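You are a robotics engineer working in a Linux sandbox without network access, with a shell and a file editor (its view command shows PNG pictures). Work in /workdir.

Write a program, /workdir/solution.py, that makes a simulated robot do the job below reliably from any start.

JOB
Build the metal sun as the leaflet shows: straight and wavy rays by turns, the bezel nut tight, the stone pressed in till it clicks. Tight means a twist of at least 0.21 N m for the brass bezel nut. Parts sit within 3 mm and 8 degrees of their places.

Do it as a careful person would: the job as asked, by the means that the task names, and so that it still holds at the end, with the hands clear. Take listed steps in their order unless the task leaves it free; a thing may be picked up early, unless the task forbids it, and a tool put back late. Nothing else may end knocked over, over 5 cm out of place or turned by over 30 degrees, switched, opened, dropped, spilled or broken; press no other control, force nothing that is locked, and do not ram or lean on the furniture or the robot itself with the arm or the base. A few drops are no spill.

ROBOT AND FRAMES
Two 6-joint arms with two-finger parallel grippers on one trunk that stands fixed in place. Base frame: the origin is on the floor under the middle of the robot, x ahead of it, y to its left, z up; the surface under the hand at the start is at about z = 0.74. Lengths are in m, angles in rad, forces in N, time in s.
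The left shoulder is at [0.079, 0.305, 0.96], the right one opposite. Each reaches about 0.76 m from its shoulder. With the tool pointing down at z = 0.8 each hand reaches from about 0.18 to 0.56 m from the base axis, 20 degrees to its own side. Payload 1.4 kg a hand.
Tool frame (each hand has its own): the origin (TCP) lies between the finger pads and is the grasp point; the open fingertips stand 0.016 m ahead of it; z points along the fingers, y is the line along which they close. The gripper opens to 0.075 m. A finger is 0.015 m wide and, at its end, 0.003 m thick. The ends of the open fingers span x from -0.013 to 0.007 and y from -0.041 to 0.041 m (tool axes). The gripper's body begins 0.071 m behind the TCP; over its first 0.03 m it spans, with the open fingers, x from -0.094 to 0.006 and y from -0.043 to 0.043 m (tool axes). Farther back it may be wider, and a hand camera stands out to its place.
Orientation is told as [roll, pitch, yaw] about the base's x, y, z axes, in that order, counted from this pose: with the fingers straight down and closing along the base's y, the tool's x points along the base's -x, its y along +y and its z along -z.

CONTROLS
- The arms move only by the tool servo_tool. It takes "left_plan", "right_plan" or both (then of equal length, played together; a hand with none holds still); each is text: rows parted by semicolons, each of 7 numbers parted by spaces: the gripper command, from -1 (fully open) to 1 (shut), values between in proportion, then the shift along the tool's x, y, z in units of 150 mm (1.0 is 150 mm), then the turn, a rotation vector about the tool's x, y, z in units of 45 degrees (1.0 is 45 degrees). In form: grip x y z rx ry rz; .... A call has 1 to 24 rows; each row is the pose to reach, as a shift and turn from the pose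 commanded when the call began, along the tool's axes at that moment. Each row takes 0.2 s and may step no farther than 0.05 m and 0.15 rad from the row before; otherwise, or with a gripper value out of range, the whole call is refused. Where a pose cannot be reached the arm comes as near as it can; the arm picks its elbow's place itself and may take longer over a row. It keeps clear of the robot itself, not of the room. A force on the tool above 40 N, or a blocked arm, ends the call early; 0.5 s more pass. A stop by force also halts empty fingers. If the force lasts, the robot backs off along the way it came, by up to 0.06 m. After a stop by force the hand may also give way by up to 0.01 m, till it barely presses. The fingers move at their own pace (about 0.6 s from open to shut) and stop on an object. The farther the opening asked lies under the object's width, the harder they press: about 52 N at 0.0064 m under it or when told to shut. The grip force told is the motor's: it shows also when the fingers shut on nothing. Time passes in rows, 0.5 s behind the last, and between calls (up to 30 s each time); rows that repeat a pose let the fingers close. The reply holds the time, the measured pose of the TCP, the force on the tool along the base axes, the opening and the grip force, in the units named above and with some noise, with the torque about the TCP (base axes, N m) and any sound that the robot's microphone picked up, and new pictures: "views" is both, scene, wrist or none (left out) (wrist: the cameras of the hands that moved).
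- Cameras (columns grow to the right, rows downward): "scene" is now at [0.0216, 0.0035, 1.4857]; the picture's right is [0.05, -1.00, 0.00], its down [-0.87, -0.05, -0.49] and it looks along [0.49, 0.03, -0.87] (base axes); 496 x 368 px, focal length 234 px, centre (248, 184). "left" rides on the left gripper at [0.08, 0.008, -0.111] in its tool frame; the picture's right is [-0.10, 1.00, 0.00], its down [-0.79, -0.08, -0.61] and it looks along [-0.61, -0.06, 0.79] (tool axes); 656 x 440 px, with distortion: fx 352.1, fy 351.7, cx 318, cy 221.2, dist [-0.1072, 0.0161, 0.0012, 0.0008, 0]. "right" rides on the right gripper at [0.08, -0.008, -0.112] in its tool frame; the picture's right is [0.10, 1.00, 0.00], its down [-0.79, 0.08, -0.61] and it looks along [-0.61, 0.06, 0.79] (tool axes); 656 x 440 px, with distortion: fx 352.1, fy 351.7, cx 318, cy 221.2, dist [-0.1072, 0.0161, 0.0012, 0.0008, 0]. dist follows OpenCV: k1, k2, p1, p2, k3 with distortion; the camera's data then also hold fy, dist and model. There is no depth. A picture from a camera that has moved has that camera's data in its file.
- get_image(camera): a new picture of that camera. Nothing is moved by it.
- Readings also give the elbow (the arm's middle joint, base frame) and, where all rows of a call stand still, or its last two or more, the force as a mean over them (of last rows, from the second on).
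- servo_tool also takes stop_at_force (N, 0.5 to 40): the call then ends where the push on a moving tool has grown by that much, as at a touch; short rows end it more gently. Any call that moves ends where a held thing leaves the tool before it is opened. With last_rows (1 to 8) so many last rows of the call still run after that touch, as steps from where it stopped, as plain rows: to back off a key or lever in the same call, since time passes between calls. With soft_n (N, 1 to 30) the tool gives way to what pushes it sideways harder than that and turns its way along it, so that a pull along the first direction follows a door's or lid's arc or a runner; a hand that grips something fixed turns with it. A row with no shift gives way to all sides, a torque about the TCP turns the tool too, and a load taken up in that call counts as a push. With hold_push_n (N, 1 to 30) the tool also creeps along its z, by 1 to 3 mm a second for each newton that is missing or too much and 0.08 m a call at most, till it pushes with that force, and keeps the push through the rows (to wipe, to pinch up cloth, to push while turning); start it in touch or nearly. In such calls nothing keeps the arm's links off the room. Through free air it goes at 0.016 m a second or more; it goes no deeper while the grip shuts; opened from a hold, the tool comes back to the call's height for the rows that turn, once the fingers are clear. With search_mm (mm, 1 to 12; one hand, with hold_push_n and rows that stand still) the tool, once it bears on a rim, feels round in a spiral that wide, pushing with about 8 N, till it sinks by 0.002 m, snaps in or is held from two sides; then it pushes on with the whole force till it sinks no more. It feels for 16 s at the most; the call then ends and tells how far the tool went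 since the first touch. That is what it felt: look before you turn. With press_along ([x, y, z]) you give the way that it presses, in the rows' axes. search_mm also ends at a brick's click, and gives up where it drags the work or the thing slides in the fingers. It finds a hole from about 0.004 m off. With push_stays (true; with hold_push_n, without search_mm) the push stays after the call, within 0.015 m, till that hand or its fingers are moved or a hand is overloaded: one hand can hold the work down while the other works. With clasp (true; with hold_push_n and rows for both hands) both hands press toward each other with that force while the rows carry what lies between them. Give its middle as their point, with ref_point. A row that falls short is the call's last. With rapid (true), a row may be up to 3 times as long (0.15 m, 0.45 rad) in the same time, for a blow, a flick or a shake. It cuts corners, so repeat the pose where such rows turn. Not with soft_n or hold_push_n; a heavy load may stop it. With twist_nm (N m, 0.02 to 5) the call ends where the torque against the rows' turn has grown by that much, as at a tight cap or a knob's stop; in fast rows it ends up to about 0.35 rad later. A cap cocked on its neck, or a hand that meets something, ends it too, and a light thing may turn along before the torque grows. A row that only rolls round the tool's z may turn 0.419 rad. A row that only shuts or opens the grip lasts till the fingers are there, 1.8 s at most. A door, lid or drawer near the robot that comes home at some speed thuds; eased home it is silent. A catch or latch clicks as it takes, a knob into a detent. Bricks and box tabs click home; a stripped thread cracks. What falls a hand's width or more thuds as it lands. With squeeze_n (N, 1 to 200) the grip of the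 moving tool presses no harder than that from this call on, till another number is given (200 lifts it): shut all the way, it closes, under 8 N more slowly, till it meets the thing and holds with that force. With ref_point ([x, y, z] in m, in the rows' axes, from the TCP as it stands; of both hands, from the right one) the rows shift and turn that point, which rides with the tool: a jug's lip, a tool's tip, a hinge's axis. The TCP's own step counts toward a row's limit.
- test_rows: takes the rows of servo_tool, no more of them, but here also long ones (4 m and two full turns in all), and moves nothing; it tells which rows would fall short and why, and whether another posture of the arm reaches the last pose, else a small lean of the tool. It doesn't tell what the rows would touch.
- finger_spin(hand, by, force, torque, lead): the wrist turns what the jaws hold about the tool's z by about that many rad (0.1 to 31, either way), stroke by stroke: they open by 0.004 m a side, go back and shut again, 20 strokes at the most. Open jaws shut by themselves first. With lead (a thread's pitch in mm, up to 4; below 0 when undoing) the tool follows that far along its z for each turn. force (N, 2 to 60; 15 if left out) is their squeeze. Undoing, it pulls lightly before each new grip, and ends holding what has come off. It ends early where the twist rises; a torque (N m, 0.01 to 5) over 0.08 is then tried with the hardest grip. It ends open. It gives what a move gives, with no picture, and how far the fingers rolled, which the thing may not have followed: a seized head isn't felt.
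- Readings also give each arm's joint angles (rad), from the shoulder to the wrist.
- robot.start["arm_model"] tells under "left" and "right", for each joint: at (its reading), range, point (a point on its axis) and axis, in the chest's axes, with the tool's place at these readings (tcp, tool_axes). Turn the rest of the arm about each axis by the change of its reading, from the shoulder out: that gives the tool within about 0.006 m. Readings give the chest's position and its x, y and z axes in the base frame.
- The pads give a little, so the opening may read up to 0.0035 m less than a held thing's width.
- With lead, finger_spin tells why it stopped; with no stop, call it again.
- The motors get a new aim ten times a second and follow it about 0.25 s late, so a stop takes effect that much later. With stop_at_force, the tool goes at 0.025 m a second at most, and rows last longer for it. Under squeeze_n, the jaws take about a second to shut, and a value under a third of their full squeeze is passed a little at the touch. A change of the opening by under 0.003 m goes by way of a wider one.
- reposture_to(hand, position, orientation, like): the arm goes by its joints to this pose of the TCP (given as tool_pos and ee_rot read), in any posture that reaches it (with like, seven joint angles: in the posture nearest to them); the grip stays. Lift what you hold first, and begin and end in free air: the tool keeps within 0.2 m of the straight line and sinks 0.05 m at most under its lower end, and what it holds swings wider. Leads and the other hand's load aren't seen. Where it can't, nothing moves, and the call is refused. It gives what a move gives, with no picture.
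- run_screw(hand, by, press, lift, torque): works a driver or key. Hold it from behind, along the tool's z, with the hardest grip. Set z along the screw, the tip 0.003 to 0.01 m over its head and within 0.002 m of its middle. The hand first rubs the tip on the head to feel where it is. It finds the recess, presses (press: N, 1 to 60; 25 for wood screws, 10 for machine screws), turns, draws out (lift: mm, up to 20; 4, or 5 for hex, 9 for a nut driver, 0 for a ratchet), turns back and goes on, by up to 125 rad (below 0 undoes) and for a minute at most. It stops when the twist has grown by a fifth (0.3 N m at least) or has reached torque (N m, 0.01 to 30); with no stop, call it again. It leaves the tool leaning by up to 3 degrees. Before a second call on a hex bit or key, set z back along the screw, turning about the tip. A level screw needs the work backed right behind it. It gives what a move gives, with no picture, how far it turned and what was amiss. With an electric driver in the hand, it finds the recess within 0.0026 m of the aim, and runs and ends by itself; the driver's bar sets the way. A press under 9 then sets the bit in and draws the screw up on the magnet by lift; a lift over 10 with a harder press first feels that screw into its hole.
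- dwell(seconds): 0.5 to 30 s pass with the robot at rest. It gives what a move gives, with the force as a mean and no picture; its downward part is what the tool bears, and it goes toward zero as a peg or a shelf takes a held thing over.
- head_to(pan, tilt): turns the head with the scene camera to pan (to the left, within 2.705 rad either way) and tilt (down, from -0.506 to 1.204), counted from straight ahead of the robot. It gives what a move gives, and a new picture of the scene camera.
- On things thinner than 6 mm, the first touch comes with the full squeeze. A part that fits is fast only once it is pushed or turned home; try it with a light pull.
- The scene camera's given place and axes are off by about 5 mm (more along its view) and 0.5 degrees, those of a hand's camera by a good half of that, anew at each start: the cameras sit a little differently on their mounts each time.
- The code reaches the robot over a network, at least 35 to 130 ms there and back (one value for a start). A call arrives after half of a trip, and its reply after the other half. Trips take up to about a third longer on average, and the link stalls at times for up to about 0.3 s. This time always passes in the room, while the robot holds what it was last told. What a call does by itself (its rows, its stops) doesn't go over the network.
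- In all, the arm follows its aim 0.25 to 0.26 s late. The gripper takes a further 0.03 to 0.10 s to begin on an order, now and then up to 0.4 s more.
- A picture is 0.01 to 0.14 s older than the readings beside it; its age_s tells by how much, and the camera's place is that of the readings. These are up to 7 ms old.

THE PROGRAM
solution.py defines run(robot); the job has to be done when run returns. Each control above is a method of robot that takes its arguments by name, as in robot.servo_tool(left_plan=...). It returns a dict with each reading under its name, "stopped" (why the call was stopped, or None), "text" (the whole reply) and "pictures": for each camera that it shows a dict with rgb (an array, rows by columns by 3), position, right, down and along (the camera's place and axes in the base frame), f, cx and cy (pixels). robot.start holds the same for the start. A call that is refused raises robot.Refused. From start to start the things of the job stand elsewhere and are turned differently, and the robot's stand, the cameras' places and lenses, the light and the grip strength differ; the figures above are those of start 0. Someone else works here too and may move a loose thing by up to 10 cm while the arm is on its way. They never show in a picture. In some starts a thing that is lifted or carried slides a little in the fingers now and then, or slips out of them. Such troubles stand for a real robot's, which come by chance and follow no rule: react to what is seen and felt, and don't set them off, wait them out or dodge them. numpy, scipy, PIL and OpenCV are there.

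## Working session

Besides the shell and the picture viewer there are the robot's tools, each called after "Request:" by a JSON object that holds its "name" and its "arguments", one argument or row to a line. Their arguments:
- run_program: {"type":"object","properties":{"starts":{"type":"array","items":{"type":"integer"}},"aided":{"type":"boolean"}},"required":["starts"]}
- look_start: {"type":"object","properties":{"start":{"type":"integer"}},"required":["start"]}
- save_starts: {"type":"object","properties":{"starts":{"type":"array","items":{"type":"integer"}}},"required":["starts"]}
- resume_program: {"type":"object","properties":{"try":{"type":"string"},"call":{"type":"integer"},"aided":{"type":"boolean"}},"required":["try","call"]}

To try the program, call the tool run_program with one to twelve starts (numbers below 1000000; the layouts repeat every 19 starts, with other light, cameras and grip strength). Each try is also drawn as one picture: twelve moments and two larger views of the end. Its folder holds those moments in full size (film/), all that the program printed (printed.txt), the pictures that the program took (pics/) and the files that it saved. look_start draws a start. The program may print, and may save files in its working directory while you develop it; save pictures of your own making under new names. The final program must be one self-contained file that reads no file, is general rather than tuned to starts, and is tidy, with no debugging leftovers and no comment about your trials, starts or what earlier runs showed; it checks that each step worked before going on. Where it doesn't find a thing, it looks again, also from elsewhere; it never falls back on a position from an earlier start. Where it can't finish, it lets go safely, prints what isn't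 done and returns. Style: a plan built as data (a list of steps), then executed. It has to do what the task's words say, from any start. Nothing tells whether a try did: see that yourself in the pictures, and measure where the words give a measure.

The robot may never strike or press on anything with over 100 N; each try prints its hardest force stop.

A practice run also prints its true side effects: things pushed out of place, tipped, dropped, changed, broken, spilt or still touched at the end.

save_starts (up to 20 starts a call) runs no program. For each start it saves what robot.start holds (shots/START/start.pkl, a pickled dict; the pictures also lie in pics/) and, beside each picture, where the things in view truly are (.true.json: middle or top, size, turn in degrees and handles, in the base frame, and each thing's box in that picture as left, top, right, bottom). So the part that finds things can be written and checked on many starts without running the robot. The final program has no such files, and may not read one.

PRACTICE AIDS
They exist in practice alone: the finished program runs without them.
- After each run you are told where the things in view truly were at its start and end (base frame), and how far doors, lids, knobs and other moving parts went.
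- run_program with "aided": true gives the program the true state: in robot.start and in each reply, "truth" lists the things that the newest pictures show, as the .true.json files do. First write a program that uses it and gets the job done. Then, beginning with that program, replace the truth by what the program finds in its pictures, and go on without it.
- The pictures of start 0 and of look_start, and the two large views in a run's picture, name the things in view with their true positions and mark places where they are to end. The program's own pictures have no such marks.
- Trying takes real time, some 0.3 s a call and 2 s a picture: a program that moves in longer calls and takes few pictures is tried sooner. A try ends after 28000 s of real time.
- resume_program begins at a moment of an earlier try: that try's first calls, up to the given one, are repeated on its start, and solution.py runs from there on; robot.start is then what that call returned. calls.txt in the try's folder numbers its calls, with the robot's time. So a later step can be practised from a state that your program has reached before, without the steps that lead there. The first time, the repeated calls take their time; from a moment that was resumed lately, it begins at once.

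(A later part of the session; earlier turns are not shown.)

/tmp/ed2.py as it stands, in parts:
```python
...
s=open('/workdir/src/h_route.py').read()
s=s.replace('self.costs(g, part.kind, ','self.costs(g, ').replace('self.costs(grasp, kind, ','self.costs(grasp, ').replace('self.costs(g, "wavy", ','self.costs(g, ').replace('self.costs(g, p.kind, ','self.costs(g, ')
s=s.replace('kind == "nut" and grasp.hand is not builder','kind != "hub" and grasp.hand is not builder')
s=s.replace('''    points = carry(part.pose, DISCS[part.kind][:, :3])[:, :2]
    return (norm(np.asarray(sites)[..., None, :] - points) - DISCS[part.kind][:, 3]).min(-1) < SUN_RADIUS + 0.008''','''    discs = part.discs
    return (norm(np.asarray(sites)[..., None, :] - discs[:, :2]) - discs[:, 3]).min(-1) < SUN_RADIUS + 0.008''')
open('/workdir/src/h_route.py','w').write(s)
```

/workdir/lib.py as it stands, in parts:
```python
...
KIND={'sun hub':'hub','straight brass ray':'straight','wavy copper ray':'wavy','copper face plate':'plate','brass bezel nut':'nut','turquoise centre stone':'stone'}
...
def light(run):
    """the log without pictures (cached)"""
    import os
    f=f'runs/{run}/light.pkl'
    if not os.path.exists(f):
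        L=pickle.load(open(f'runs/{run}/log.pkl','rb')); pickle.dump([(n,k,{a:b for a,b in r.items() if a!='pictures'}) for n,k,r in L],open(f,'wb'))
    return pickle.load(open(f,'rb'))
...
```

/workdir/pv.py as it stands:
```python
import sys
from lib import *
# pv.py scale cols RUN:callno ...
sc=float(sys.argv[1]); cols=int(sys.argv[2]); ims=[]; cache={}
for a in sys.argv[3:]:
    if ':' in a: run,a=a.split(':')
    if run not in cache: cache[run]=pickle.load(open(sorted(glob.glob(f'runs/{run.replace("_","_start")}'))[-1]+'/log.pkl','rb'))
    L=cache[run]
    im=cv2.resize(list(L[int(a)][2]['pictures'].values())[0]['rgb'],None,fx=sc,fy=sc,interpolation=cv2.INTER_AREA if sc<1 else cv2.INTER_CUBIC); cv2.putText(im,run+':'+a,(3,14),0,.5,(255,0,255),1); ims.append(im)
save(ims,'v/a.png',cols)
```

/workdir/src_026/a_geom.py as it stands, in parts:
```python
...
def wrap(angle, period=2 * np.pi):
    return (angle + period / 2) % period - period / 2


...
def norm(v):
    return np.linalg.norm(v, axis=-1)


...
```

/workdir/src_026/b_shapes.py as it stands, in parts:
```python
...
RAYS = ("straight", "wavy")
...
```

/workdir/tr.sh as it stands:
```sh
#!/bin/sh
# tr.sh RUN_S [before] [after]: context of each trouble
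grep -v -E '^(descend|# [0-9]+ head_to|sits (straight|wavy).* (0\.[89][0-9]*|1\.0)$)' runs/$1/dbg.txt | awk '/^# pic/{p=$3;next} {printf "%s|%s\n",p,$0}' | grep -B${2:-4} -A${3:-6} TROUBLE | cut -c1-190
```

```bash
cd /workdir && sh tr.sh 026_start20 7 12 | head -230
```

```text
256|SUNK 0 0 8.9 4.6 [0.4, -1.4, 5.1]
256|carry [0.022 0.04  0.    0.   ]
256|# 260 dwell None {}
261|held straight [0.4 0.1 0.1 0.  0.  0.2] 0.86 333 360
261|sun [ 0.1 -0.8 -0.2  0.2 -0.1 -0.3] 0.92 670
261|MISS [ 1.4 -0.6 18.  -0.   0.   0.3]
261|# 262 servo_tool stopped in row 9 (right hand): the held thing left the tool; the commanded pose is now the measured one {}
261|TROUBLE the straight ray has slipped out of the fingers
261|===== put a straight ray into pocket 5 262
261|survey 8 [3.2 6.5] ['straight']
261|# 269 dwell None {}
270|# 272 dwell None {}
273|astray? straight 344 0.86 [ 469. -320.  749.] 6 | 339 0.85 [ 468. -317.  749.] 7 | 222 0.78 [ 468. -319.  757.] 172 | 214 0.76 [ 469. -319.  756.] 173
273|ADOPT straight [ 469.2 -319.7  748.8   -8.6    2.   139.4] 7 astray 
273|# 275 dwell None {}
276|measure astray straight [ 469.4 -320.4  747.1   -8.5    2.8  139.5] 0.87
276|take r straight 0 0.0 0.0181 0.0175
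276|put away straight 0 [ 474.  -200.   740.4   -0.    -0.  -160. ]
276|carry [0.091 0.03  0.    0.003]
276|# 281 servo_tool stopped in row 8 (right hand): the held thing left the tool; the commanded pose is now the measured one {}
276|TROUBLE the straight ray has slipped out of the fingers
276|===== put a straight ray into pocket 5 281
276|survey 8 [3.  5.7] ['straight']
276|# 288 dwell None {}
289|# 291 dwell None {}
292|astray? straight 237 0.82 [ 468. -319.  755.] 147 | 99 0.62 [ 465. -319.  761.] 172 | 92 0.51 [ 466. -316.  745.] 7 | 92 0.56 [ 456. -326.  783.] 153
292|ADOPT straight [ 468.5 -319.2  754.6   46.   152.8   41.6] 147 astray 
292|# 294 dwell None {}
295|measure astray straight [ 468.6 -320.   754.7   46.2  153.    40.5] 0.74
295|take r straight -20 0.0 0.0192 0.0188
295|put away straight 73 [ 446.  -234.9  791.1   40.2   61.8   17.2]
295|carry [0.207 0.048 0.05  0.021]
295|survey 8 [3.3 6.1] ['straight']
295|# 312 dwell None {}
313|# 315 dwell None {}
316|astray? straight 317 0.90 [ 489. -272.  751.] 162 | 284 0.84 [ 489. -271.  751.] 163 | 271 0.82 [ 489. -271.  751.] 165 | 233 0.71 [ 487. -270.  744.] 15
316|ADOPT straight [ 489.3 -272.4  750.8 -135.5  -95.8   16.6] 163 astray 
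316|# 318 dwell None {}
319|measure astray straight [ 489.1 -269.3  750.3 -136.2  -97.    15.3] 0.95
319|take r straight -38 0.0 0.0194 0.0
319|TROUBLE the fingers didn't close on the straight ray
319|===== put a straight ray into pocket 5 324
319|survey 8 [3.1 5.5] ['straight']
319|# 330 dwell None {}
331|# 333 dwell None {}
334|astray? straight 376 0.84 [ 552. -312.  741.] 0 | 372 0.84 [ 550. -311.  741.] 0 | 255 0.74 [ 551. -312.  750.] 177 | 218 0.80 [ 580. -355.  749.] 178
334|ADOPT straight [ 551.6 -312.1  741.    -0.1   -0.7   70.8] 1  
334|# 336 dwell None {}
337|measure r straight [ 551.7 -309.2  741.5   -0.     0.    71. ] 0.7
337|take r straight 12 0.0 0.018 0.0175
337|carry [1.228 0.03  0.1   0.002]
337|# 347 dwell None {}
348|measure r straight [474.3 -41.2 741.3   0.    0.   -0.8] 0.98
--
366|measure r straight [453.1 -40.5 741.1  -0.    0.  119.2] 0.97
366|survey 10 [2.9 7.2] []
366|# 371 dwell None {}
372|measure r straight [452.3 -41.8 739.2   0.   -0.  119.2] 0.97
372|take r straight 0 0.4 0.018 0.0175
372|carry [1.149 0.041 0.05  0.   ]
372|# 377 servo_tool stopped in row 11 (right hand): the held thing left the tool; the commanded pose is now the measured one {}
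372|TROUBLE the straight ray has slipped out of the fingers
372|===== put a straight ray into pocket 5 377
372|survey 8 [3.3 7.7] ['straight']
372|# 384 dwell None {}
385|# 387 dwell None {}
388|astray? straight 349 0.89 [ 582. -357.  741.] 0 | 349 0.89 [ 582. -355.  741.] 0 | 252 0.83 [ 581. -355.  750.] 179 | 247 0.81 [ 581. -355.  750.] 179
388|ADOPT straight [ 581.9 -356.8  741.1   -0.3    0.2   -4. ] 0  
388|# 390 dwell None {}
391|measure r straight [ 582.6 -357.7  739.2    0.     0.    -3.9] 0.86
391|take r straight 24 0.0 0.018 0.0172
391|carry [ 0.535  0.029 -0.05   0.   ]
391|# 402 dwell None {}
403|measure r straight [475.1 -38.  740.9   0.    0.1   0.1] 0.98
--
419|# 424 dwell None {}
425|measure r straight [452.  -39.  739.5   0.    0.  119.6] 0.97
425|take r straight 0 0.4 0.018 0.0172
425|carry [1.17  0.041 0.05  0.   ]
425|# 432 dwell None {}
433|held straight [ 0.7 -0.   0.   0.  -0.   0.5] 0.91 328 335
433|sun [ 1.1 -1.3  0.2  0.   0.1 17.9] 0.23 90
433|TROUBLE the sun isn't where it was
433|===== put a straight ray into pocket 5 433
433|put away straight 0 [ 391. -180.  740.    0.    0.  -80.]
433|carry [ 1.344  0.028 -0.05   0.   ]
433|# 440 dwell None {}
441|measure r straight [ 389.1 -178.9  739.4   -0.    -0.   -80. ] 0.88
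441|survey 8 [2.8 6.6] ['hub']
441|# 446 dwell None {}
447|# 449 dwell None {}
450|astray? hub 1091 0.78 [ 534. -356.  741.] 0 | 1090 0.78 [ 534. -354.  740.] 0 | 1083 0.78 [ 534. -354.  740.] 0 | 1083 0.78 [ 534. -354.  740.] 0
450|ADOPT hub [ 533.7 -356.1  740.9    0.1   -0.  -111.7] 0  
450|# 452 dwell None {}
453|measure r wavy [ 528.8 -186.3  740.1    0.     0.   -55.6] 0.97
--
465|measure r wavy [473.  -37.9 741.1   0.    0.  117.4] 0.93
465|survey 9 [2.9 6.8] []
465|# 470 dwell None {}
471|measure r straight [ 389.3 -179.6  738.7    0.     0.   -80.5] 0.87
471|take r straight 12 0.0 0.018 0.0172
471|carry [3.568 0.047 0.    0.003]
471|# 478 servo_tool stopped in row 7 (right hand): the held thing left the tool; the commanded pose is now the measured one {}
471|TROUBLE the straight ray has slipped out of the fingers
471|===== put a straight ray into pocket 5 478
471|survey 10 [2.8 6.5] ['straight']
471|# 485 dwell None {}
486|# 488 dwell None {}
489|astray? straight 409 0.97 [ 488. -271.  750.] 162 | 406 0.96 [ 488. -271.  750.] 162 | 405 0.96 [ 489. -273.  751.] 162 | 266 0.74 [ 486. -270.  743.] 16
489|ADOPT straight [ 487.7 -270.7  750.3 -136.   -95.8   17.1] 163 astray 
489|# 491 dwell None {}
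492|measure astray straight [ 488.8 -272.   750.  -136.3  -95.9   15.6] 0.96
492|take r straight -38 0.0 0.0194 0.0
492|TROUBLE the fingers didn't close on the straight ray
492|===== put a straight ray into pocket 5 497
492|survey 10 [2.6 6.5] ['straight']
492|# 503 dwell None {}
504|# 506 dwell None {}
507|astray? straight 21 0.32 [ 578. -375.  751.] 161 | 14 0.22 [ 579. -348.  741.] 6 | 14 0.24 [ 579. -349.  749.] 164 | 10 0.24 [ 573. -328.  752.] 165
507|# 509 dwell None {}
510|# 512 dwell None {}
513|astray? straight 319 0.87 [ 523. -278.  751.] 162 | 289 0.82 [ 522. -276.  751.] 163 | 286 0.81 [ 522. -276.  751.] 163 | 217 0.65 [ 521. -277.  743.] 17
513|ADOPT straight [ 522.6 -277.7  750.9 -128.9 -104.6   17.6] 162 astray 
513|# 515 dwell None {}
516|measure astray straight [ 522.5 -277.   749.9 -129.7 -105.4   16.4] 0.95
516|take r straight -38 0.3 0.0194 0.0
516|TROUBLE the fingers didn't close on the straight ray
516|===== put a straight ray into pocket 5 521
516|survey 10 [3.1 7.1] ['straight']
516|# 527 dwell None {}
528|# 530 dwell None {}
531|astray? straight 179 0.89 [ 524. -276.  750.] 165 | 101 0.64 [ 520. -279.  755.] 165 | 73 0.45 [ 520. -281.  748.] 1 | 25 0.35 [ 527. -249.  754.] 158
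531|ADOPT straight [ 524.2 -276.   750.2 -129.7 -107.1   12.4] 166 astray 
531|# 533 dwell None {}
534|measure astray straight [ 522.3 -275.1  750.6 -130.2 -105.9   16.5] 1.0
534|take r straight 44 0.0 0.0193 0.0182
534|put away straight 77 [ 481.6 -173.8  809.8  -35.7   71.7   50.4]
534|carry [0.101 0.003 0.    0.001]
534|survey 8 [2.1 6.4] ['straight']
--
559|# 561 dwell None {}
562|measure r straight [ 380.5 -172.4  739.4    0.     0.   -71. ] 0.99
562|take r straight 12 0.0 0.018 0.0172
562|carry [1.791 0.047 0.05  0.004]
562|# 569 dwell None {}
570|held straight [ 0.3 -0.1 -0.4  0.   0.2  0.2] 0.93 291 321
570|sun [ 1.   1.7  0.1 -0.1  0.1  8.7] 0.16 120
570|TROUBLE the sun isn't where it was
570|===== put a straight ray into pocket 5 570
570|put away straight 0 [ 551. -200.  740.    0.    0.    0.]
570|carry [0.112 0.017 0.    0.   ]
570|# 577 dwell None {}
578|measure r straight [ 546.2 -200.9  740.3    0.     0.    -0.3] 0.99
578|survey 9 [3.  6.2] ['hub']
578|# 582 dwell None {}
583|# 585 dwell None {}
586|astray? hub 943 0.79 [ 570. -356.  740.] 0 | 942 0.77 [ 570. -356.  740.] 0 | 941 0.77 [ 570. -356.  740.] 0 | 939 0.79 [ 570. -354.  739.] 0
586|ADOPT hub [ 569.6 -356.   740.    -0.4    0.2  179.7] 0  
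586|# 588 dwell None {}
589|measure r stone [ 686.  -305.6  740.9   -0.    -0.1   -0. ] 0.83
--
615|sun [ -1.1   1.9   1.3  -0.1  -0.  -36. ] 0.94 1290
615|MISS [-10.7  25.5  18.6   0.3   0.5  35.5]
615|# 621 dwell None {}
622|held straight [-1.5 -0.  -0.5 -0.   0.2 -0.2] 0.95 290 313
622|sun [  0.3  -0.8   0.2  -0.1   0.3 -35.8] 0.91 1364
622|MISS [-7.5 26.6  8.6 -0.6 -0.3 35.6]
622|# 623 servo_tool stopped in row 11 (right hand): the held thing left the tool; the commanded pose is now the measured one {}
622|TROUBLE the straight ray has slipped out of the fingers
622|===== put a straight ray into pocket 5 623
622|survey 8 [2.1 5.8] ['straight']
622|# 630 dwell None {}
631|# 633 dwell None {}
634|astray? straight 380 0.83 [ 567. -397.  749.] 6 | 378 0.83 [ 567. -396.  749.] 6 | 212 0.71 [ 567. -397.  756.] 173 | 212 0.67 [ 566. -398.  757.] 172
634|ADOPT straight [ 566.6 -397.2  749.2    5.6    5.2  -91.9] 7 astray 
634|# 637 dwell None {}
638|measure astray straight [ 567.  -398.5  749.5    4.6    5.   -92.1] 0.91
638|take r straight 0 0.0 0.018 0.0175
638|put away straight 0 [ 431.  -440.   740.5   -0.    -0.  -120. ]
638|carry [0.129 0.023 0.    0.001]
638|survey 9 [2.3 4.6] ['straight']
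--
682|sun [ 1.2 -1.2 -0.3  0.1  0.   0.3] 0.73 1348
682|sits straight [ 0.1 -0.4  0.1 -0.2 -0.1  0.6] 0.15
682|sits straight [-1.6 -0.  -0.2 -0.  -0.   0.4] 0.2
682|# 684 dwell None {}
685|sun [-2.3  2.  -0.2 -0.1  0.2 -0.3] 0.74 1252
685|sits straight [-0.7  0.2  0.  -0.  -0.  -0.1] 0.12
685|sits straight [ 0.7  0.9 -0.3 -0.  -0.2 -0.1] 0.24
685|TROUBLE not seated: straight ray, straight ray
685|===== put a straight ray into pocket 1 685
685|survey 8 [1.7 6. ] ['straight', 'straight']
685|# 690 dwell None {}
691|# 693 dwell None {}
694|astray? straight 530 0.97 [ 493. -127.  746.] 5 | 524 0.96 [ 491. -126.  746.] 5 | 330 0.84 [ 493. -127.  753.] 175 | 323 0.83 [ 491. -125.  754.] 174
694|ADOPT straight [ 492.6 -127.5  746.2   -4.4    4.6  123.9] 5 astray 
694|astray? straight 244 0.77 [ 463. -227.  753.] 91 | 230 0.72 [ 463. -227.  752.] 91 | 230 0.71 [ 453. -228.  759.] 89 | 181 0.64 [ 450. -228.  765.] 97
694|ADOPT straight [ 462.9 -227.   753.2  -73.   -72.6   80.6] 91 astray 
694|# 696 dwell None {}
697|measure astray straight [ 463.  -221.6  757.   -72.6  -75.1   78.7] 0.89
697|take r straight 0 0.0 0.0103 0.0092
697|put away straight 46 [ 473.4 -158.5  746.5  -42.5   23.2  -56.6]
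--
1229|held nut [ 0.3  0.5 -0.4  0.   0.  -0. ] 0.71 279 307
1229|sun [ 0.8 -0.4  0.5 -0.1 -0.   0.1] 0.85 3267
1229|MISS [-0.7  0.4  8.7  0.2 -0.  76.5]
1229|# 1231 dwell None {}
1232|held nut [ 0.2  0.4 -0.5  0.   0.  -0. ] 0.76 303 341
1232|sun [ 0.3  0.4 -0.2  0.   0.  -0. ] 0.85 3324
1232|MISS [-0.5  0.1 11.2  0.1 -0.1 76.9]
1232|TROUBLE a pose is out of the right arm's reach
1232|===== screw the bezel nut tight 1233
1232|survey 2 [4.6 6.2] []
1232|# 1240 dwell None {}
1241|sun [-0.2 -0.2  0.6  0.   0.5  0.1] 0.8 3109
1241|sits nut [ 0.   0.   7.   0.1 -0.8 -0. ] 0.72
1241|TROUBLE a pose is out of the right arm's reach
1241|===== screw the bezel nut tight 1243
1241|survey 2 [4.6 6.2] []
1241|# 1250 dwell None {}
1251|sun [-0.3 -0.1  0.  -0.2 -0.1 -0. ] 0.82 3182
1251|sits nut [ 0.   0.   7.2  0.1 -0.9  0. ] 0.75
1251|TROUBLE a pose is out of the right arm's reach
1251|===== screw the bezel nut tight 1254
1251|survey 2 [4.6 6.2] []
1251|# 1261 dwell None {}
1262|sun [ 0.3  0.7 -0.5  0.1 -0.1 -0.1] 0.81 3210
1262|sits nut [ 0.   0.   7.1  0.2 -0.5 -0. ] 0.72
1262|TROUBLE a pose is out of the right arm's reach
1262|===== screw the bezel nut tight 1265
```

```bash
cd /workdir && cat lib.py | head -90; cat > t37.py <<'EOF'
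from lib import *
import sys
L=light(sys.argv[1]); a,b=int(sys.argv[2]),int(sys.argv[3])
last={}
for i,l in enumerate(L):
    T=l[2].get('truth')
    if not T: continue
    for t in T:
        if t['name'] not in KIND: continue
        key=t['name']; c=np.array(t['centre']); 
        if key in last and norm(c-last[key][0])>float(sys.argv[4])*1e-3 and a<=i<=b:
            print(i,'(since %d)'%last[key][1],key,(last[key][0]*1e3).round(),'->',(c*1e3).round(),t.get('turn'))
        last[key]=(c,i)
EOF
./py t37.py 026_start20 240 700 6 | head -80
```

```text
import pickle,glob,time,numpy as np
np.set_printoptions(suppress=True,linewidth=200,precision=3)
for _f in sorted(glob.glob('/workdir/src/[a-z]_*.py')): exec(compile(open(_f).read(),_f,'exec'))
def save(ims,fn,cols=4):
    h=max(i.shape[0] for i in ims); w=max(i.shape[1] for i in ims)
    W=np.zeros((h*((len(ims)+cols-1)//cols),w*cols,3),np.uint8)
    for k,i in enumerate(ims):
        if i.ndim==2: i=np.dstack([i]*3)
        W[(k//cols)*h:(k//cols)*h+i.shape[0],(k%cols)*w:(k%cols)*w+i.shape[1]]=np.clip(i,0,255)
    cv2.imwrite(fn,W[...,::-1])
def draw(p,items,s=2,pad=15,crop=True,size=None):
    U=[p.project(carry(M,sh.points[sh.edges_seen(inv(M)[:3,3])])) for sh,M in items]; uv=np.concatenate(U)
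    x0,y0=np.maximum(uv.min(0)-pad,0).astype(int); x1,y1=np.minimum(uv.max(0)+pad,p.rgb.shape[1::-1]).astype(int)
    if not crop or x1<=x0 or y1<=y0: x0=y0=0; y1,x1=p.rgb.shape[:2]
    if size: s=size/max(x1-x0,y1-y0)
    im=cv2.resize(p.rgb[y0:y1,x0:x1],None,fx=s,fy=s,interpolation=cv2.INTER_CUBIC)
    for u,col in zip(U,[(255,0,255),(0,255,255),(0,255,0),(0,0,255)]*9):
        for a,b in (u[p.shows(u)]-[x0,y0]+.5)*s-.5: cv2.circle(im,(int(round(a)),int(round(b))),0,col,-1)
    return im
KIND={'sun hub':'hub','straight brass ray':'straight','wavy copper ray':'wavy','copper face plate':'plate','brass bezel nut':'nut','turquoise centre stone':'stone'}
def true_pose(t):
    k=KIND[t['name']]; off={'straight':(.0282,0),'wavy':(.0232,.0015)}.get(k,(0,0))
    return on_table(t['centre'][:2],t['yaw']*DEG,t['foot_top_z'][0]-.74)@shift(-off[0],-off[1])
def read_tool(r,h): return pose(r[h+'_tool_pos'],Rotation.from_euler('xyz',r[h+'_ee_rot']).as_matrix()@DOWN)
def mmdeg(v): return np.r_[v[:3]*1e3,v[3:]/DEG].round(1)
def replay_pic(run,i,L=None):
    """Picture of call i with a nominal camera, the last reply, and the side"""
    L=L or pickle.load(open(f'runs/{run}/log.pkl','rb')); side,data=list(L[i][2]['pictures'].items())[0]
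    r=next(l[2] for l in L[i::-1] if 'left_tool_pos' in l[2]); p=Picture(data)
    if side!='scene': p.hide(jaws(r[side+'_gripper_width']),inv(Hand.MOUNTS[side]))
    return p,r,side
def sightings(what,runs='*'):
    for f in sorted(glob.glob(f'v/set_018_start{runs}.pkl')):
        S=[e for e in pickle.load(open(f,'rb')) if e['what'] in what]; L=pickle.load(open(f"runs/{f[6:-4]}/log.pkl","rb"))
        for e in S:
            e['data']=L[e['call']][2]['pictures'][e['side']]; e['truth']=L[e['call']][2]['truth']; yield e
def pic_of(e):
    p=Picture(e['data']); p.camera=e['camera']; p.hide(jaws(e['width']),inv(e['mount'])); return p
def sun_of(e): return Shape.joined([(SHAPES['hub'],np.eye(4))]+[(SHAPES[k],m) for k,m in e['built']])
def commands(L):
    """per servo call: (index, side, arm, aims of rows (joint angles), q before, q after, reply, kwargs)"""
    arms={s:Arm(L[0][2]['arm_model'][s],L[0][2]['chest position']) for s in SIDES}
    Q={s:np.array(L[0][2][s+'_joint angles'])[Arm.JOINTS] for s in SIDES}; A={s:arms[s].forward(Q[s]) for s in SIDES}
    for i,(n,k,r) in enumerate(L):
        for s in SIDES:
            if s+'_plan' in k:
                T=np.array([A[s]@as_pose(np.array(x.split(),float)[1:]*([.15]*3+[np.pi/4]*3)) for x in k[s+'_plan'].split(';')])
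                q=np.array(r[s+'_joint angles'])[Arm.JOINTS]; yield i,s,arms[s],arms[s].inverse(T)[0],Q[s],q,r,k
                Q[s]=q; A[s]=arms[s].forward(q) if r['stopped'] else T[-1]
def light(run):
    """the log without pictures (cached)"""
    import os
    f=f'runs/{run}/light.pkl'
    if not os.path.exists(f):
        L=pickle.load(open(f'runs/{run}/log.pkl','rb')); pickle.dump([(n,k,{a:b for a,b in r.items() if a!='pictures'}) for n,k,r in L],open(f,'wb'))
    return pickle.load(open(f,'rb'))
def shop_at(run,call,L=None):
    """a Workshop (current code) restored from the last snapshot at or before a call, and the log"""
    L=L or pickle.load(open(f'runs/{run}/log.pkl','rb')); S=pickle.load(open(f'runs/{run}/states.pkl','rb')); k=max(c for c in S if c<=call)
    src=open('/workdir/dbg.py').read(); ns=dict(globals()); exec(src[src.index('def snapshot'):src.index('def truths')],ns)
    class R: start=L[0][2]
    Hand.note=staticmethod(lambda *a:print('   ',*a) if LOUD[0] else None)
    shop=Workshop(R); ns['restore'](shop,S[k][1]); return shop,L
LOUD=[True]
def look_of(shop,L,call):
    side,data=list(L[call][2]['pictures'].items())[0]; h=next(h for h in shop.hands if h.side==side)
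    h.take(next(l[2] for l in L[call::-1] if 'left_tool_pos' in l[2])); p=Picture(data); p.camera=h.tool@h.mount; p.hide(jaws(h.width),inv(h.mount)); return h,p
240 (since 239) straight brass ray [ 446. -278.  783.] -> [543. 252. 745.] None
240 (since 239) wavy copper ray [ 524. -129.  745.] -> [ 539. -205.  745.] None
240 (since 240) straight brass ray [543. 252. 745.] -> [ 572. -361.  745.] None
240 (since 240) wavy copper ray [ 539. -205.  745.] -> [419.  79. 745.] None
240 (since 240) straight brass ray [ 572. -361.  745.] -> [599. 214. 745.] None
240 (since 240) wavy copper ray [419.  79. 745.] -> [ 425. -109.  745.] None
240 (since 240) straight brass ray [599. 214. 745.] -> [ 529. -283.  745.] None
240 (since 240) wavy copper ray [ 425. -109.  745.] -> [599. 150. 745.] None
240 (since 240) straight brass ray [ 529. -283.  745.] -> [ 442. -304.  763.] None
240 (since 240) wavy copper ray [599. 150. 745.] -> [ 524. -129.  745.] None
241 (since 240) straight brass ray [ 442. -304.  763.] -> [543. 252. 745.] None
241 (since 240) wavy copper ray [ 524. -129.  745.] -> [ 539. -205.  745.] None
241 (since 241) straight brass ray [543. 252. 745.] -> [ 572. -361.  745.] None
241 (since 241) wavy copper ray [ 539. -205.  745.] -> [419.  79. 745.] None
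241 (since 241) straight brass ray [ 572. -361.  745.] -> [599. 214. 745.] None
241 (since 241) wavy copper ray [419.  79. 745.] -> [ 425. -109.  745.] None
241 (since 241) straight brass ray [599. 214. 745.] -> [ 529. -283.  745.] None
241 (since 241) wavy copper ray [ 425. -109.  745.] -> [599. 150. 745.] None
241 (since 241) straight brass ray [ 529. -283.  745.] -> [ 442. -304.  763.] None
241 (since 241) wavy copper ray [599. 150. 745.] -> [ 524. -129.  745.] None
242 (since 241) straight brass ray [ 442. -304.  763.] -> [543. 252. 745.] None
242 (since 241) wavy copper ray [ 524. -129.  745.] -> [ 539. -205.  745.] None
242 (since 242) straight brass ray [543. 252. 745.] -> [ 572. -361.  745.] None
242 (since 242) wavy copper ray [ 539. -205.  745.] -> [419.  79. 745.] None
242 (since 242) straight brass ray [ 572. -361.  745.] -> [599. 214. 745.] None
242 (since 242) wavy copper ray [419.  79. 745.] -> [ 425. -109.  745.] None
242 (since 242) straight brass ray [599. 214. 745.] -> [ 529. -283.  745.] None
242 (since 242) wavy copper ray [ 425. -109.  745.] -> [599. 150. 745.] None
242 (since 242) straight brass ray [ 529. -283.  745.] -> [ 442. -304.  763.] None
242 (since 242) wavy copper ray [599. 150. 745.] -> [ 524. -129.  745.] None
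243 (since 242) straight brass ray [ 442. -304.  763.] -> [543. 252. 745.] None
243 (since 242) wavy copper ray [ 524. -129.  745.] -> [ 539. -205.  745.] None
243 (since 243) straight brass ray [543. 252. 745.] -> [ 572. -361.  745.] None
243 (since 243) wavy copper ray [ 539. -205.  745.] -> [419.  79. 745.] None
243 (since 243) straight brass ray [ 572. -361.  745.] -> [599. 214. 745.] None
243 (since 243) wavy copper ray [419.  79. 745.] -> [ 425. -109.  745.] None
243 (since 243) straight brass ray [599. 214. 745.] -> [ 529. -283.  745.] None
243 (since 243) wavy copper ray [ 425. -109.  745.] -> [599. 150. 745.] None
243 (since 243) straight brass ray [ 529. -283.  745.] -> [ 443. -302.  755.] None
243 (since 243) wavy copper ray [599. 150. 745.] -> [ 524. -129.  745.] None
244 (since 243) straight brass ray [ 443. -302.  755.] -> [543. 252. 745.] None
244 (since 243) wavy copper ray [ 524. -129.  745.] -> [ 539. -205.  745.] None
244 (since 244) straight brass ray [543. 252. 745.] -> [ 572. -361.  745.] None
244 (since 244) wavy copper ray [ 539. -205.  745.] -> [419.  79. 745.] None
244 (since 244) straight brass ray [ 572. -361.  745.] -> [599. 214. 745.] None
244 (since 244) wavy copper ray [419.  79. 745.] -> [ 425. -109.  745.] None
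244 (since 244) straight brass ray [599. 214. 745.] -> [ 529. -283.  745.] None
244 (since 244) wavy copper ray [ 425. -109.  745.] -> [599. 150. 745.] None
244 (since 244) straight brass ray [ 529. -283.  745.] -> [ 442. -302.  754.] None
244 (since 244) wavy copper ray [599. 150. 745.] -> [ 524. -129.  745.] None
245 (since 244) straight brass ray [ 442. -302.  754.] -> [543. 252. 745.] None
245 (since 244) wavy copper ray [ 524. -129.  745.] -> [ 539. -205.  745.] None
245 (since 245) straight brass ray [543. 252. 745.] -> [ 572. -361.  745.] None
245 (since 245) wavy copper ray [ 539. -205.  745.] -> [419.  79. 745.] None
245 (since 245) straight brass ray [ 572. -361.  745.] -> [599. 214. 745.] None
245 (since 245) wavy copper ray [419.  79. 745.] -> [ 425. -109.  745.] None
245 (since 245) straight brass ray [599. 214. 745.] -> [ 529. -283.  745.] None
245 (since 245) wavy copper ray [ 425. -109.  745.] -> [599. 150. 745.] None
245 (since 245) straight brass ray [ 529. -283.  745.] -> [ 441. -301.  754.] None
245 (since 245) wavy copper ray [599. 150. 745.] -> [ 524. -129.  745.] None
246 (since 245) straight brass ray [ 441. -301.  754.] -> [543. 252. 745.] None
246 (since 245) wavy copper ray [ 524. -129.  745.] -> [ 539. -205.  745.] None
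246 (since 246) straight brass ray [543. 252. 745.] -> [ 572. -361.  745.] None
246 (since 246) wavy copper ray [ 539. -205.  745.] -> [419.  79. 745.] None
246 (since 246) straight brass ray [ 572. -361.  745.] -> [599. 214. 745.] None
246 (since 246) wavy copper ray [419.  79. 745.] -> [ 425. -109.  745.] None
246 (since 246) straight brass ray [599. 214. 745.] -> [ 529. -283.  745.] None
246 (since 246) wavy copper ray [ 425. -109.  745.] -> [599. 150. 745.] None
246 (since 246) straight brass ray [ 529. -283.  745.] -> [ 441. -301.  754.] None
246 (since 246) wavy copper ray [599. 150. 745.] -> [ 524. -129.  745.] None
247 (since 246) straight brass ray [ 441. -301.  754.] -> [543. 252. 745.] None
247 (since 246) wavy copper ray [ 524. -129.  745.] -> [ 539. -205.  745.] None
247 (since 247) straight brass ray [543. 252. 745.] -> [ 572. -361.  745.] None
247 (since 247) wavy copper ray [ 539. -205.  745.] -> [419.  79. 745.] None
247 (since 247) straight brass ray [ 572. -361.  745.] -> [599. 214. 745.] None
247 (since 247) wavy copper ray [419.  79. 745.] -> [ 425. -109.  745.] None
247 (since 247) straight brass ray [599. 214. 745.] -> [ 529. -283.  745.] None
247 (since 247) wavy copper ray [ 425. -109.  745.] -> [599. 150. 745.] None
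247 (since 247) straight brass ray [ 529. -283.  745.] -> [ 443. -301.  754.] None
247 (since 247) wavy copper ray [599. 150. 745.] -> [ 524. -129.  745.] NoneTraceback (most recent call last):
  File "/workdir/t37.py", line 12, in <module>
    print(i,'(since %d)'%last[key][1],key,(last[key][0]*1e3).round(),'->',(c*1e3).round(),t.get('turn'))
    ~~~~~^^^^^^^^^^^^^^^^^^^^^^^^^^^^^^^^^^^^^^^^^^^^^^^^^^^^^^^^^^^^^^^^^^^^^^^^^^^^^^^^^^^^^^^^^^^^^^^
BrokenPipeError: [Errno 32] Broken pipe
```

```bash
cd /workdir && cat > mv.py <<'EOF'
# mv.py RUN_S a b mm [kinds]: things that appear at new places (truth), by call
from lib import *
import sys
L=light(sys.argv[1]); a,b=int(sys.argv[2]),int(sys.argv[3]); kinds=sys.argv[5:] 
seen=[]
for i,l in enumerate(L):
    T=l[2].get('truth'); out=[]
    for t in T or []:
        k=KIND.get(t['name'])
        if not k or kinds and k not in kinds: continue
        c=np.array(t['centre']); near=[s for s in seen if s[0]==k and norm(s[1]-c)<float(sys.argv[4])*1e-3 and abs(wrap(s[2]-t['yaw'],360))<8]
        if not near:
            if k not in RAYS: seen=[s for s in seen if s[0]!=k]
            seen.append((k,c,t['yaw']))
            if c[2]<.762 or k not in RAYS: out.append('%s %s %d'%(k,(c*1e3).round().astype(int),t['yaw']))
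    if out and a<=i<=b: print(i,l[0],'; '.join(out))
EOF
./py mv.py 026_start20 240 700 4 hub; ./py mv.py 026_start20 395 700 6 straight | head -60
```

```text
320 servo_tool hub [ 506 -354  754] -5
321 servo_tool hub [ 510 -354  754] -5
323 servo_tool hub [ 527 -354  754] -4
325 servo_tool hub [ 531 -355  754] -4
496 servo_tool hub [ 535 -355  754] -2
498 servo_tool hub [ 541 -355  754] -2
518 servo_tool hub [ 547 -356  754] -1
519 servo_tool hub [ 553 -356  754] -1
520 servo_tool hub [ 563 -355  754] 0
397 servo_tool straight [ 606 -360  752] -4
398 servo_tool straight [497 -38 759] 0
412 servo_tool straight [499 -35 745] 0
413 servo_tool straight [498 -35 753] 0
430 servo_tool straight [437 -14 752] 120
431 servo_tool straight [ 442 -298  761] 137
436 servo_tool straight [ 392 -207  759] -80
437 servo_tool straight [ 392 -207  745] -80
478 servo_tool straight [ 387 -198  745] -70
497 servo_tool straight [ 523 -248  745] 79
540 servo_tool straight [ 522 -248  757] 79
544 servo_tool straight [ 447 -202  748] 87
566 servo_tool straight [ 384 -200  758] -70
573 servo_tool straight [ 573 -201  760] 1
574 servo_tool straight [ 570 -201  746] 0
598 servo_tool straight [ 451 -200  748] 99
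612 servo_tool straight [ 566 -201  755] 0
616 servo_tool straight [ 587 -430  759] -72
619 servo_tool straight [ 590 -430  752] -72
623 servo_tool straight [ 562 -426  750] -91
643 servo_tool straight [ 558 -425  757] -92
644 servo_tool straight [ 416 -460  759] -119
645 servo_tool straight [ 414 -460  747] -119
666 servo_tool straight [ 541 -425  754] -108
676 servo_tool straight [ 542 -425  745] -109
```

```bash
cd /workdir && ./py pv.py 0.75 3 026_start20:256 319 331 433 447 516 570 615 682 && ./py mv.py 026_start20 225 400 6 straight wavy | head -40
```

```text
Traceback (most recent call last):
  File "/workdir/pv.py", line 7, in <module>
    if run not in cache: cache[run]=pickle.load(open(sorted(glob.glob(f'runs/{run.replace("_","_start")}'))[-1]+'/log.pkl','rb'))
                                                     ~~~~~~~~~~~~~~~~~~~~~~~~~~~~~~~~~~~~~~~~~~~~~~~~~~~~~~^^^^
IndexError: list index out of range
```

View /workdir/v/a.png

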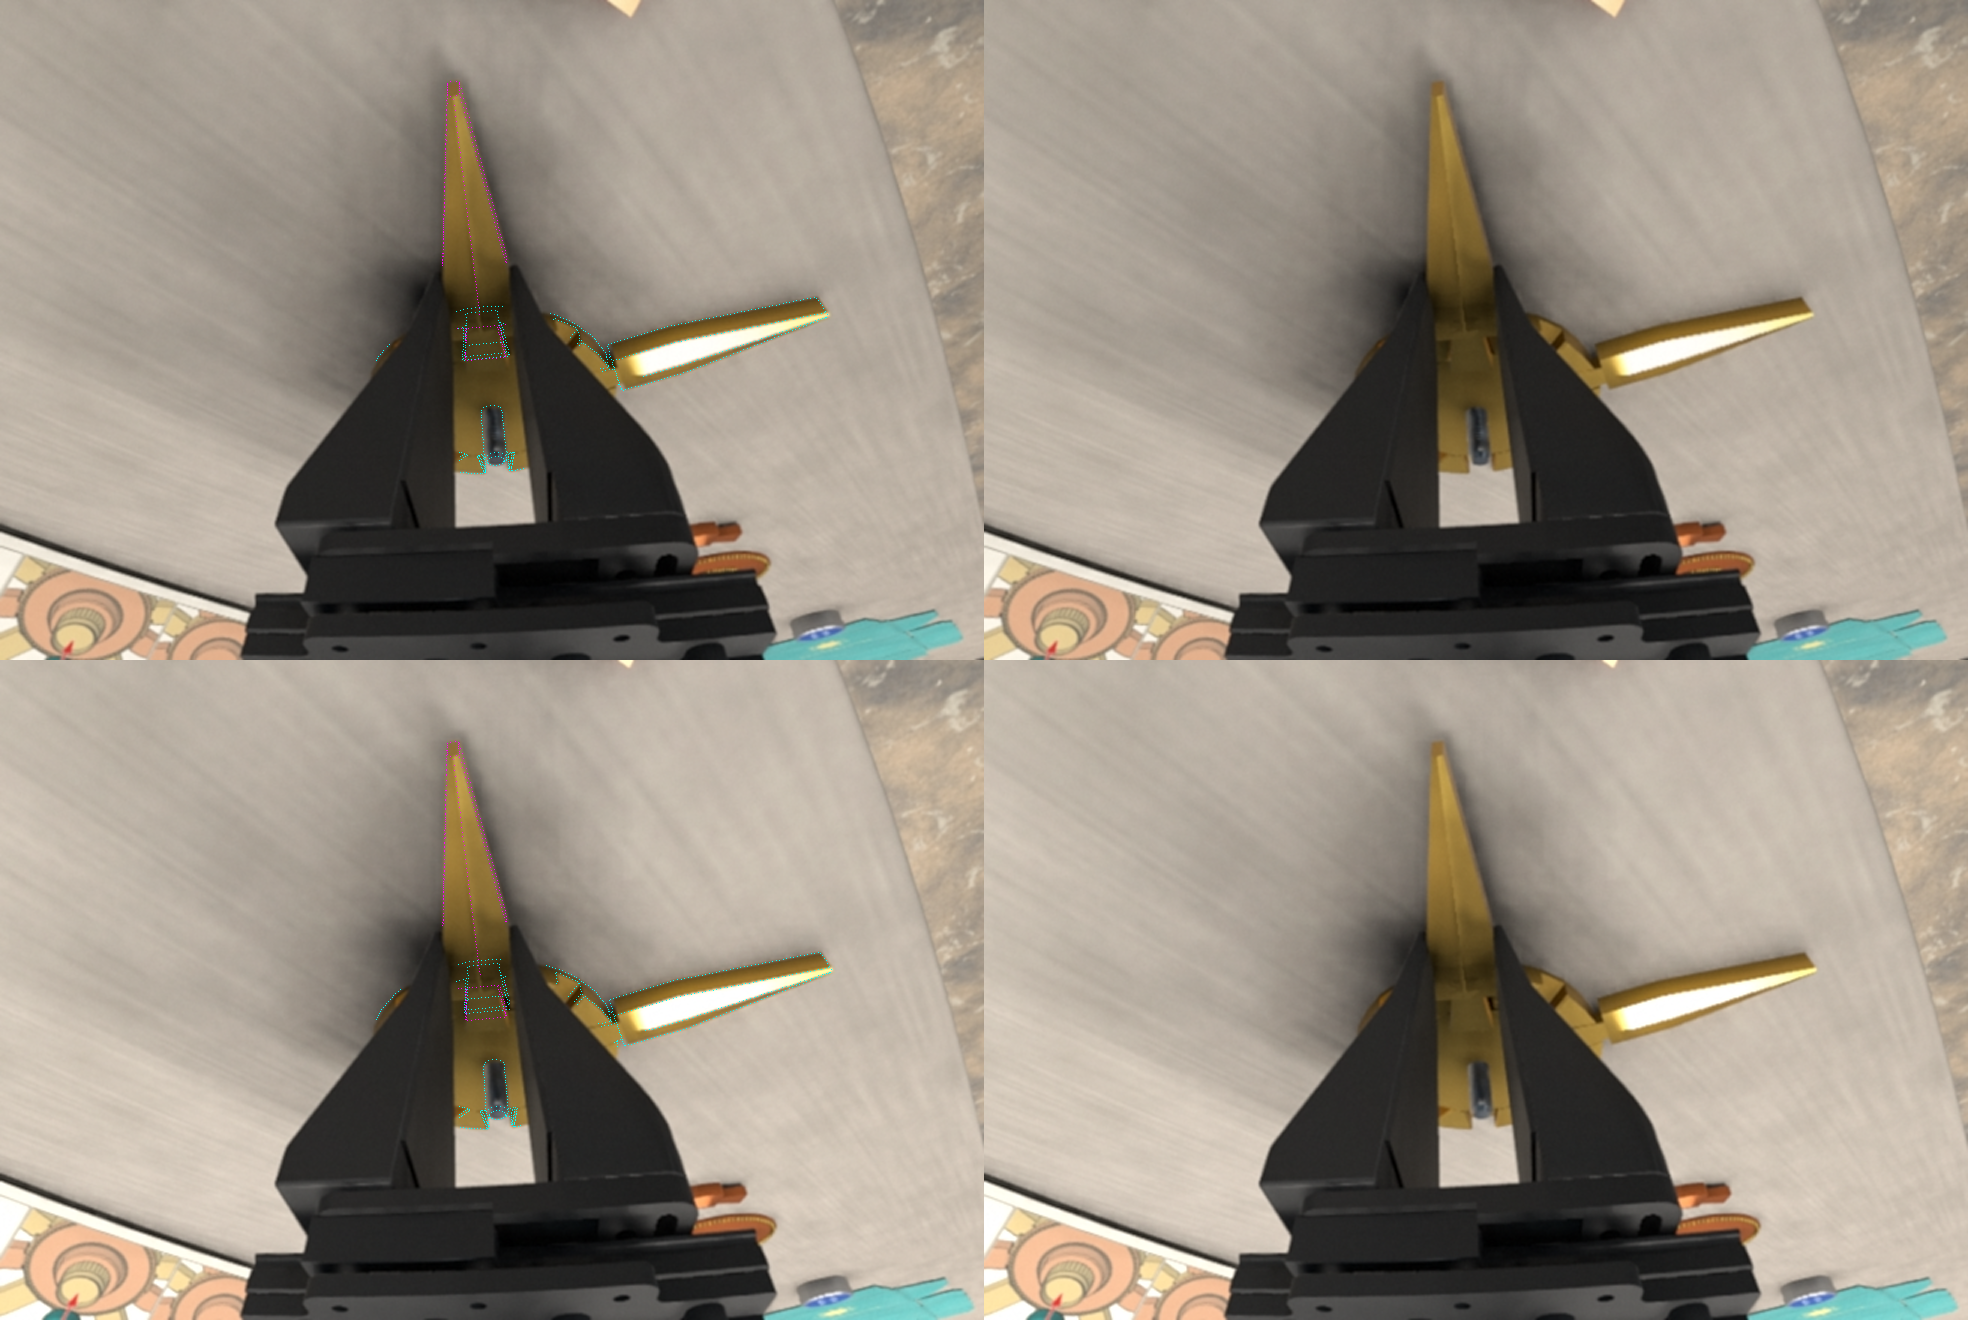

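```bash
cd /workdir && ./py pv.py 0.75 3 026_20:256 319 331 433 447 516 570 615 682 && ./py mv.py 026_start20 225 400 6 straight wavy | head -40
```

```text
243 servo_tool straight [ 443 -302  755] 136
257 servo_tool straight [ 443 -300  748] 137
281 servo_tool straight [ 444 -303  750] 145
305 servo_tool straight [ 493 -244  745] 71
320 servo_tool straight [ 580 -361  745] -5
321 servo_tool straight [ 538 -284  745] 70
322 servo_tool straight [ 587 -361  745] -5
323 servo_tool straight [ 602 -360  745] -4; straight [ 554 -284  745] 71
342 servo_tool straight [ 555 -284  752] 71
343 servo_tool straight [494 -43 756] -1
344 servo_tool straight [498 -41 746] 0
360 servo_tool straight [494 -44 750] -1
361 servo_tool straight [434 -20 751] 119
362 servo_tool straight [436 -18 745] 119
377 servo_tool straight [ 472 -101  749] 126
397 servo_tool straight [ 606 -360  752] -4
398 servo_tool straight [497 -38 759] 0
```

View /workdir/v/a.png

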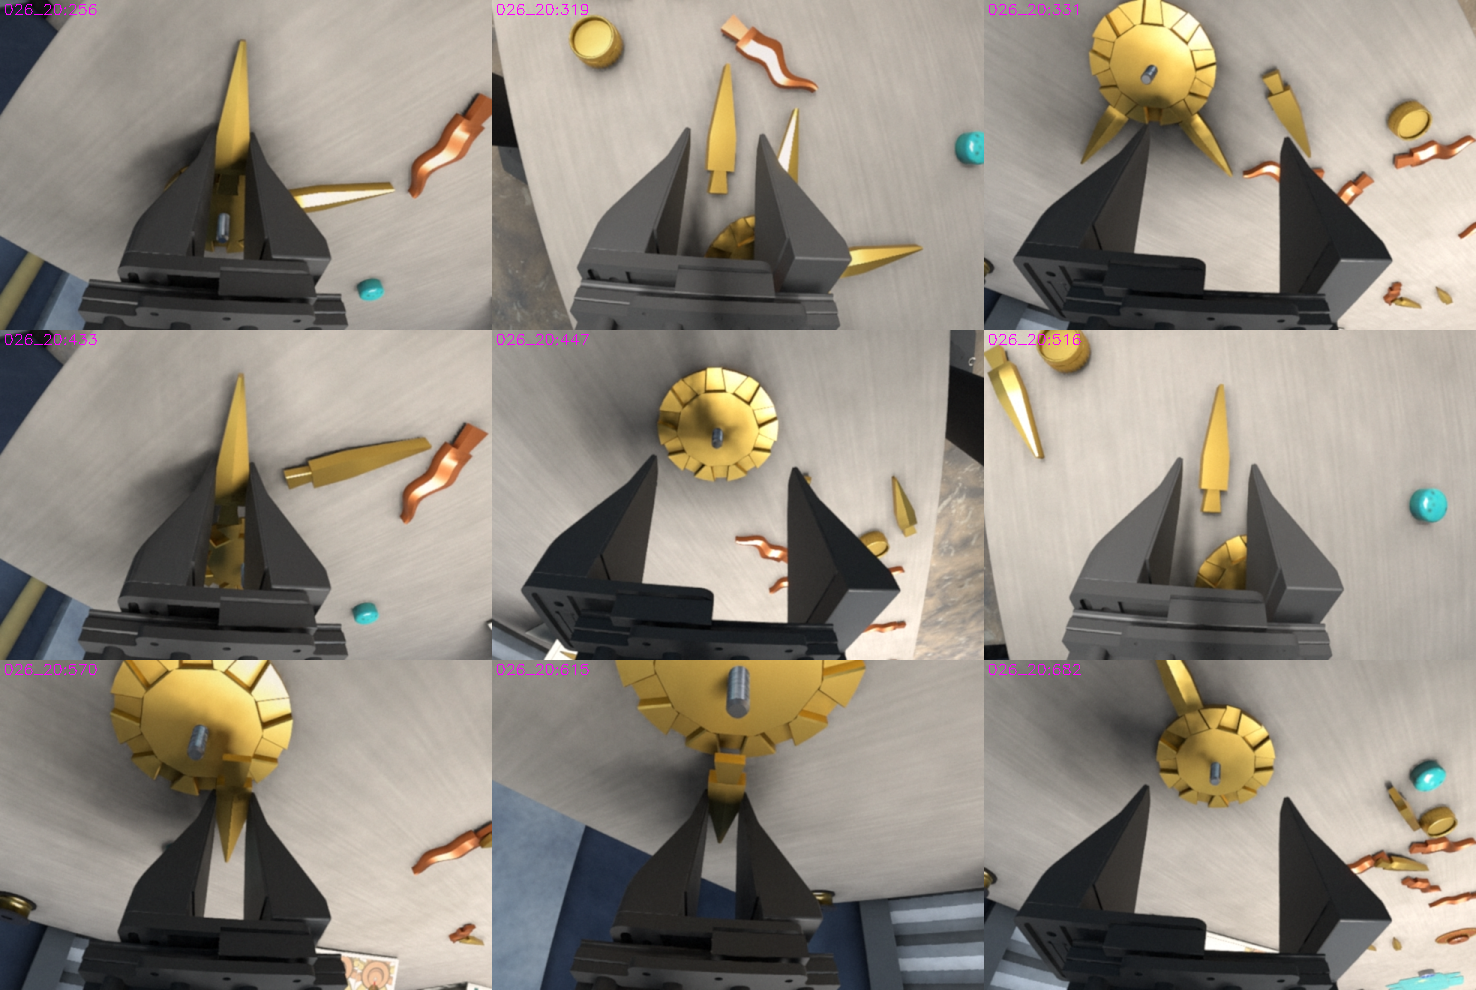

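```bash
cd /workdir && grep -l -E "sun isn't where|hub has been moved|hub isn't where" runs/0[12]*_start*/printed.txt | while read f; do d=$(dirname $f); echo $d $(grep -c -E "sun isn't where|hub has been moved|hub isn't where" $f) $(grep -E "sun isn't where|hub has been moved|hub isn't where" $f | head -2 | cut -c1-100); done; grep -c "ADOPT hub" runs/0[12]*_start*/dbg.txt | grep -v ':0'
```

```text
runs/012_start0 3 Trouble (put a straight ray into pocket 3): the sun isn't where it was Trouble (put a straight ray into pocket 3): the sun isn't where it was
runs/012_start13 1 Trouble (put a wavy ray into pocket 8): the sun isn't where it was
runs/015_start3 2 raise Failure("the sun isn't where it was") <run_path>.Failure: the sun isn't where it was
runs/018_start15 1 Trouble (set the hub where it can be worked on): the hub isn't where it should be.
runs/018_start6 2 Trouble (put a straight ray into pocket 7): the sun isn't where it was. Trouble (put a straight ray into pocket 7): the sun isn't where it was.
runs/018_start9 8 Trouble (set the stone on the bezel): the sun isn't where it was. Trouble (set the stone on the bezel): the sun isn't where it was.
runs/020_start8 1 Trouble (set the hub where it can be worked on): the hub isn't where it should be.
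runs/022_start0 4 Trouble (put the face plate on): the sun isn't where it was. Trouble (put the face plate on): the sun isn't where it was.
runs/022_start14 1 Trouble (screw the bezel nut tight): the sun isn't where it was.
runs/022_start17 1 Trouble (screw the bezel nut tight): the sun isn't where it was.
runs/022_start8 1 Trouble (put a wavy ray into pocket 6): the sun isn't where it was.
runs/026_start20 2 Trouble (put a straight ray into pocket 5): the sun isn't where it was. Trouble (put a straight ray into pocket 5): the sun isn't where it was.
runs/026_start33 1 Trouble (set the hub where it can be worked on): the hub has been moved.
runs/020_start0/dbg.txt:2
runs/020_start3/dbg.txt:2
runs/020_start8/dbg.txt:3
runs/022_start0/dbg.txt:4
runs/022_start14/dbg.txt:2
runs/022_start17/dbg.txt:1
runs/022_start18/dbg.txt:1
runs/022_start8/dbg.txt:1
runs/026_start20/dbg.txt:2
runs/026_start32/dbg.txt:1
runs/026_start33/dbg.txt:1
```

```bash
cd /workdir && grep -v -E '^(descend|# [0-9]+ head_to|sits (straight|wavy).* (0\.[89][0-9]*|1\.0)$)' runs/026_start33/dbg.txt | awk '/^# pic/{p=$3;next} {printf "%s|%s\n",p,$0}' | grep -v dwell | awk '/TROUBLE/{n++} n>=3 && n<=4' | cut -c1-200 | head -70
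```

```text
357|TROUBLE the straight ray has slipped out of the fingers
357|===== put a straight ray into pocket 7 361
357|survey 10 [-0.8  4.6] ['straight']
373|astray? straight 7 0.23 [503. 365. 768.] 169 | 3 0.22 [459. 341. 749.] 161
380|astray? straight 
386|astray? straight 
393|astray? straight 
399|astray? straight 
405|astray? straight 44 0.31 [364. 105. 754.] 71 | 24 0.21 [363. 157. 755.] 74 | 2 0.09 [361. 108. 758.] 92
411|astray? straight 
417|astray? straight 6 0.26 [457. 329. 748.] 168 | 0 0.05 [447. 289. 775.] 167
423|astray? straight 15 0.32 [490. 572. 749.] 161 | 12 0.27 [540. 543. 750.] 161
429|astray? straight 11 0.25 [518. 554. 748.] 86 | 5 0.20 [520. 622. 750.] 169
429|TROUBLE not found lying ready: straight ray
429|===== put a straight ray into pocket 7 429
429|survey 10 [-0.2  4.6] ['straight']
437|astray? straight 7 0.23 [507. 358. 753.] 164 | 0 0.00 [458. 346. 757.] 160
444|astray? straight 
450|astray? straight 
457|astray? straight 2 0.19 [530.  41. 757.] 166
463|astray? straight 
469|astray? straight 1 0.08 [360. 109. 756.] 92 | 0 0.07 [365. 103. 756.] 72 | 0 0.00 [360.  88. 757.] 96 | 0 0.00 [367. 103. 751.] 159
475|astray? straight 0 0.06 [526.  37. 755.] 169
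481|astray? straight 
488|astray? straight 8 0.22 [506. 551. 750.] 164 | 8 0.23 [539. 548. 749.] 160
494|astray? straight 14 0.21 [485. 596. 761.] 163
```

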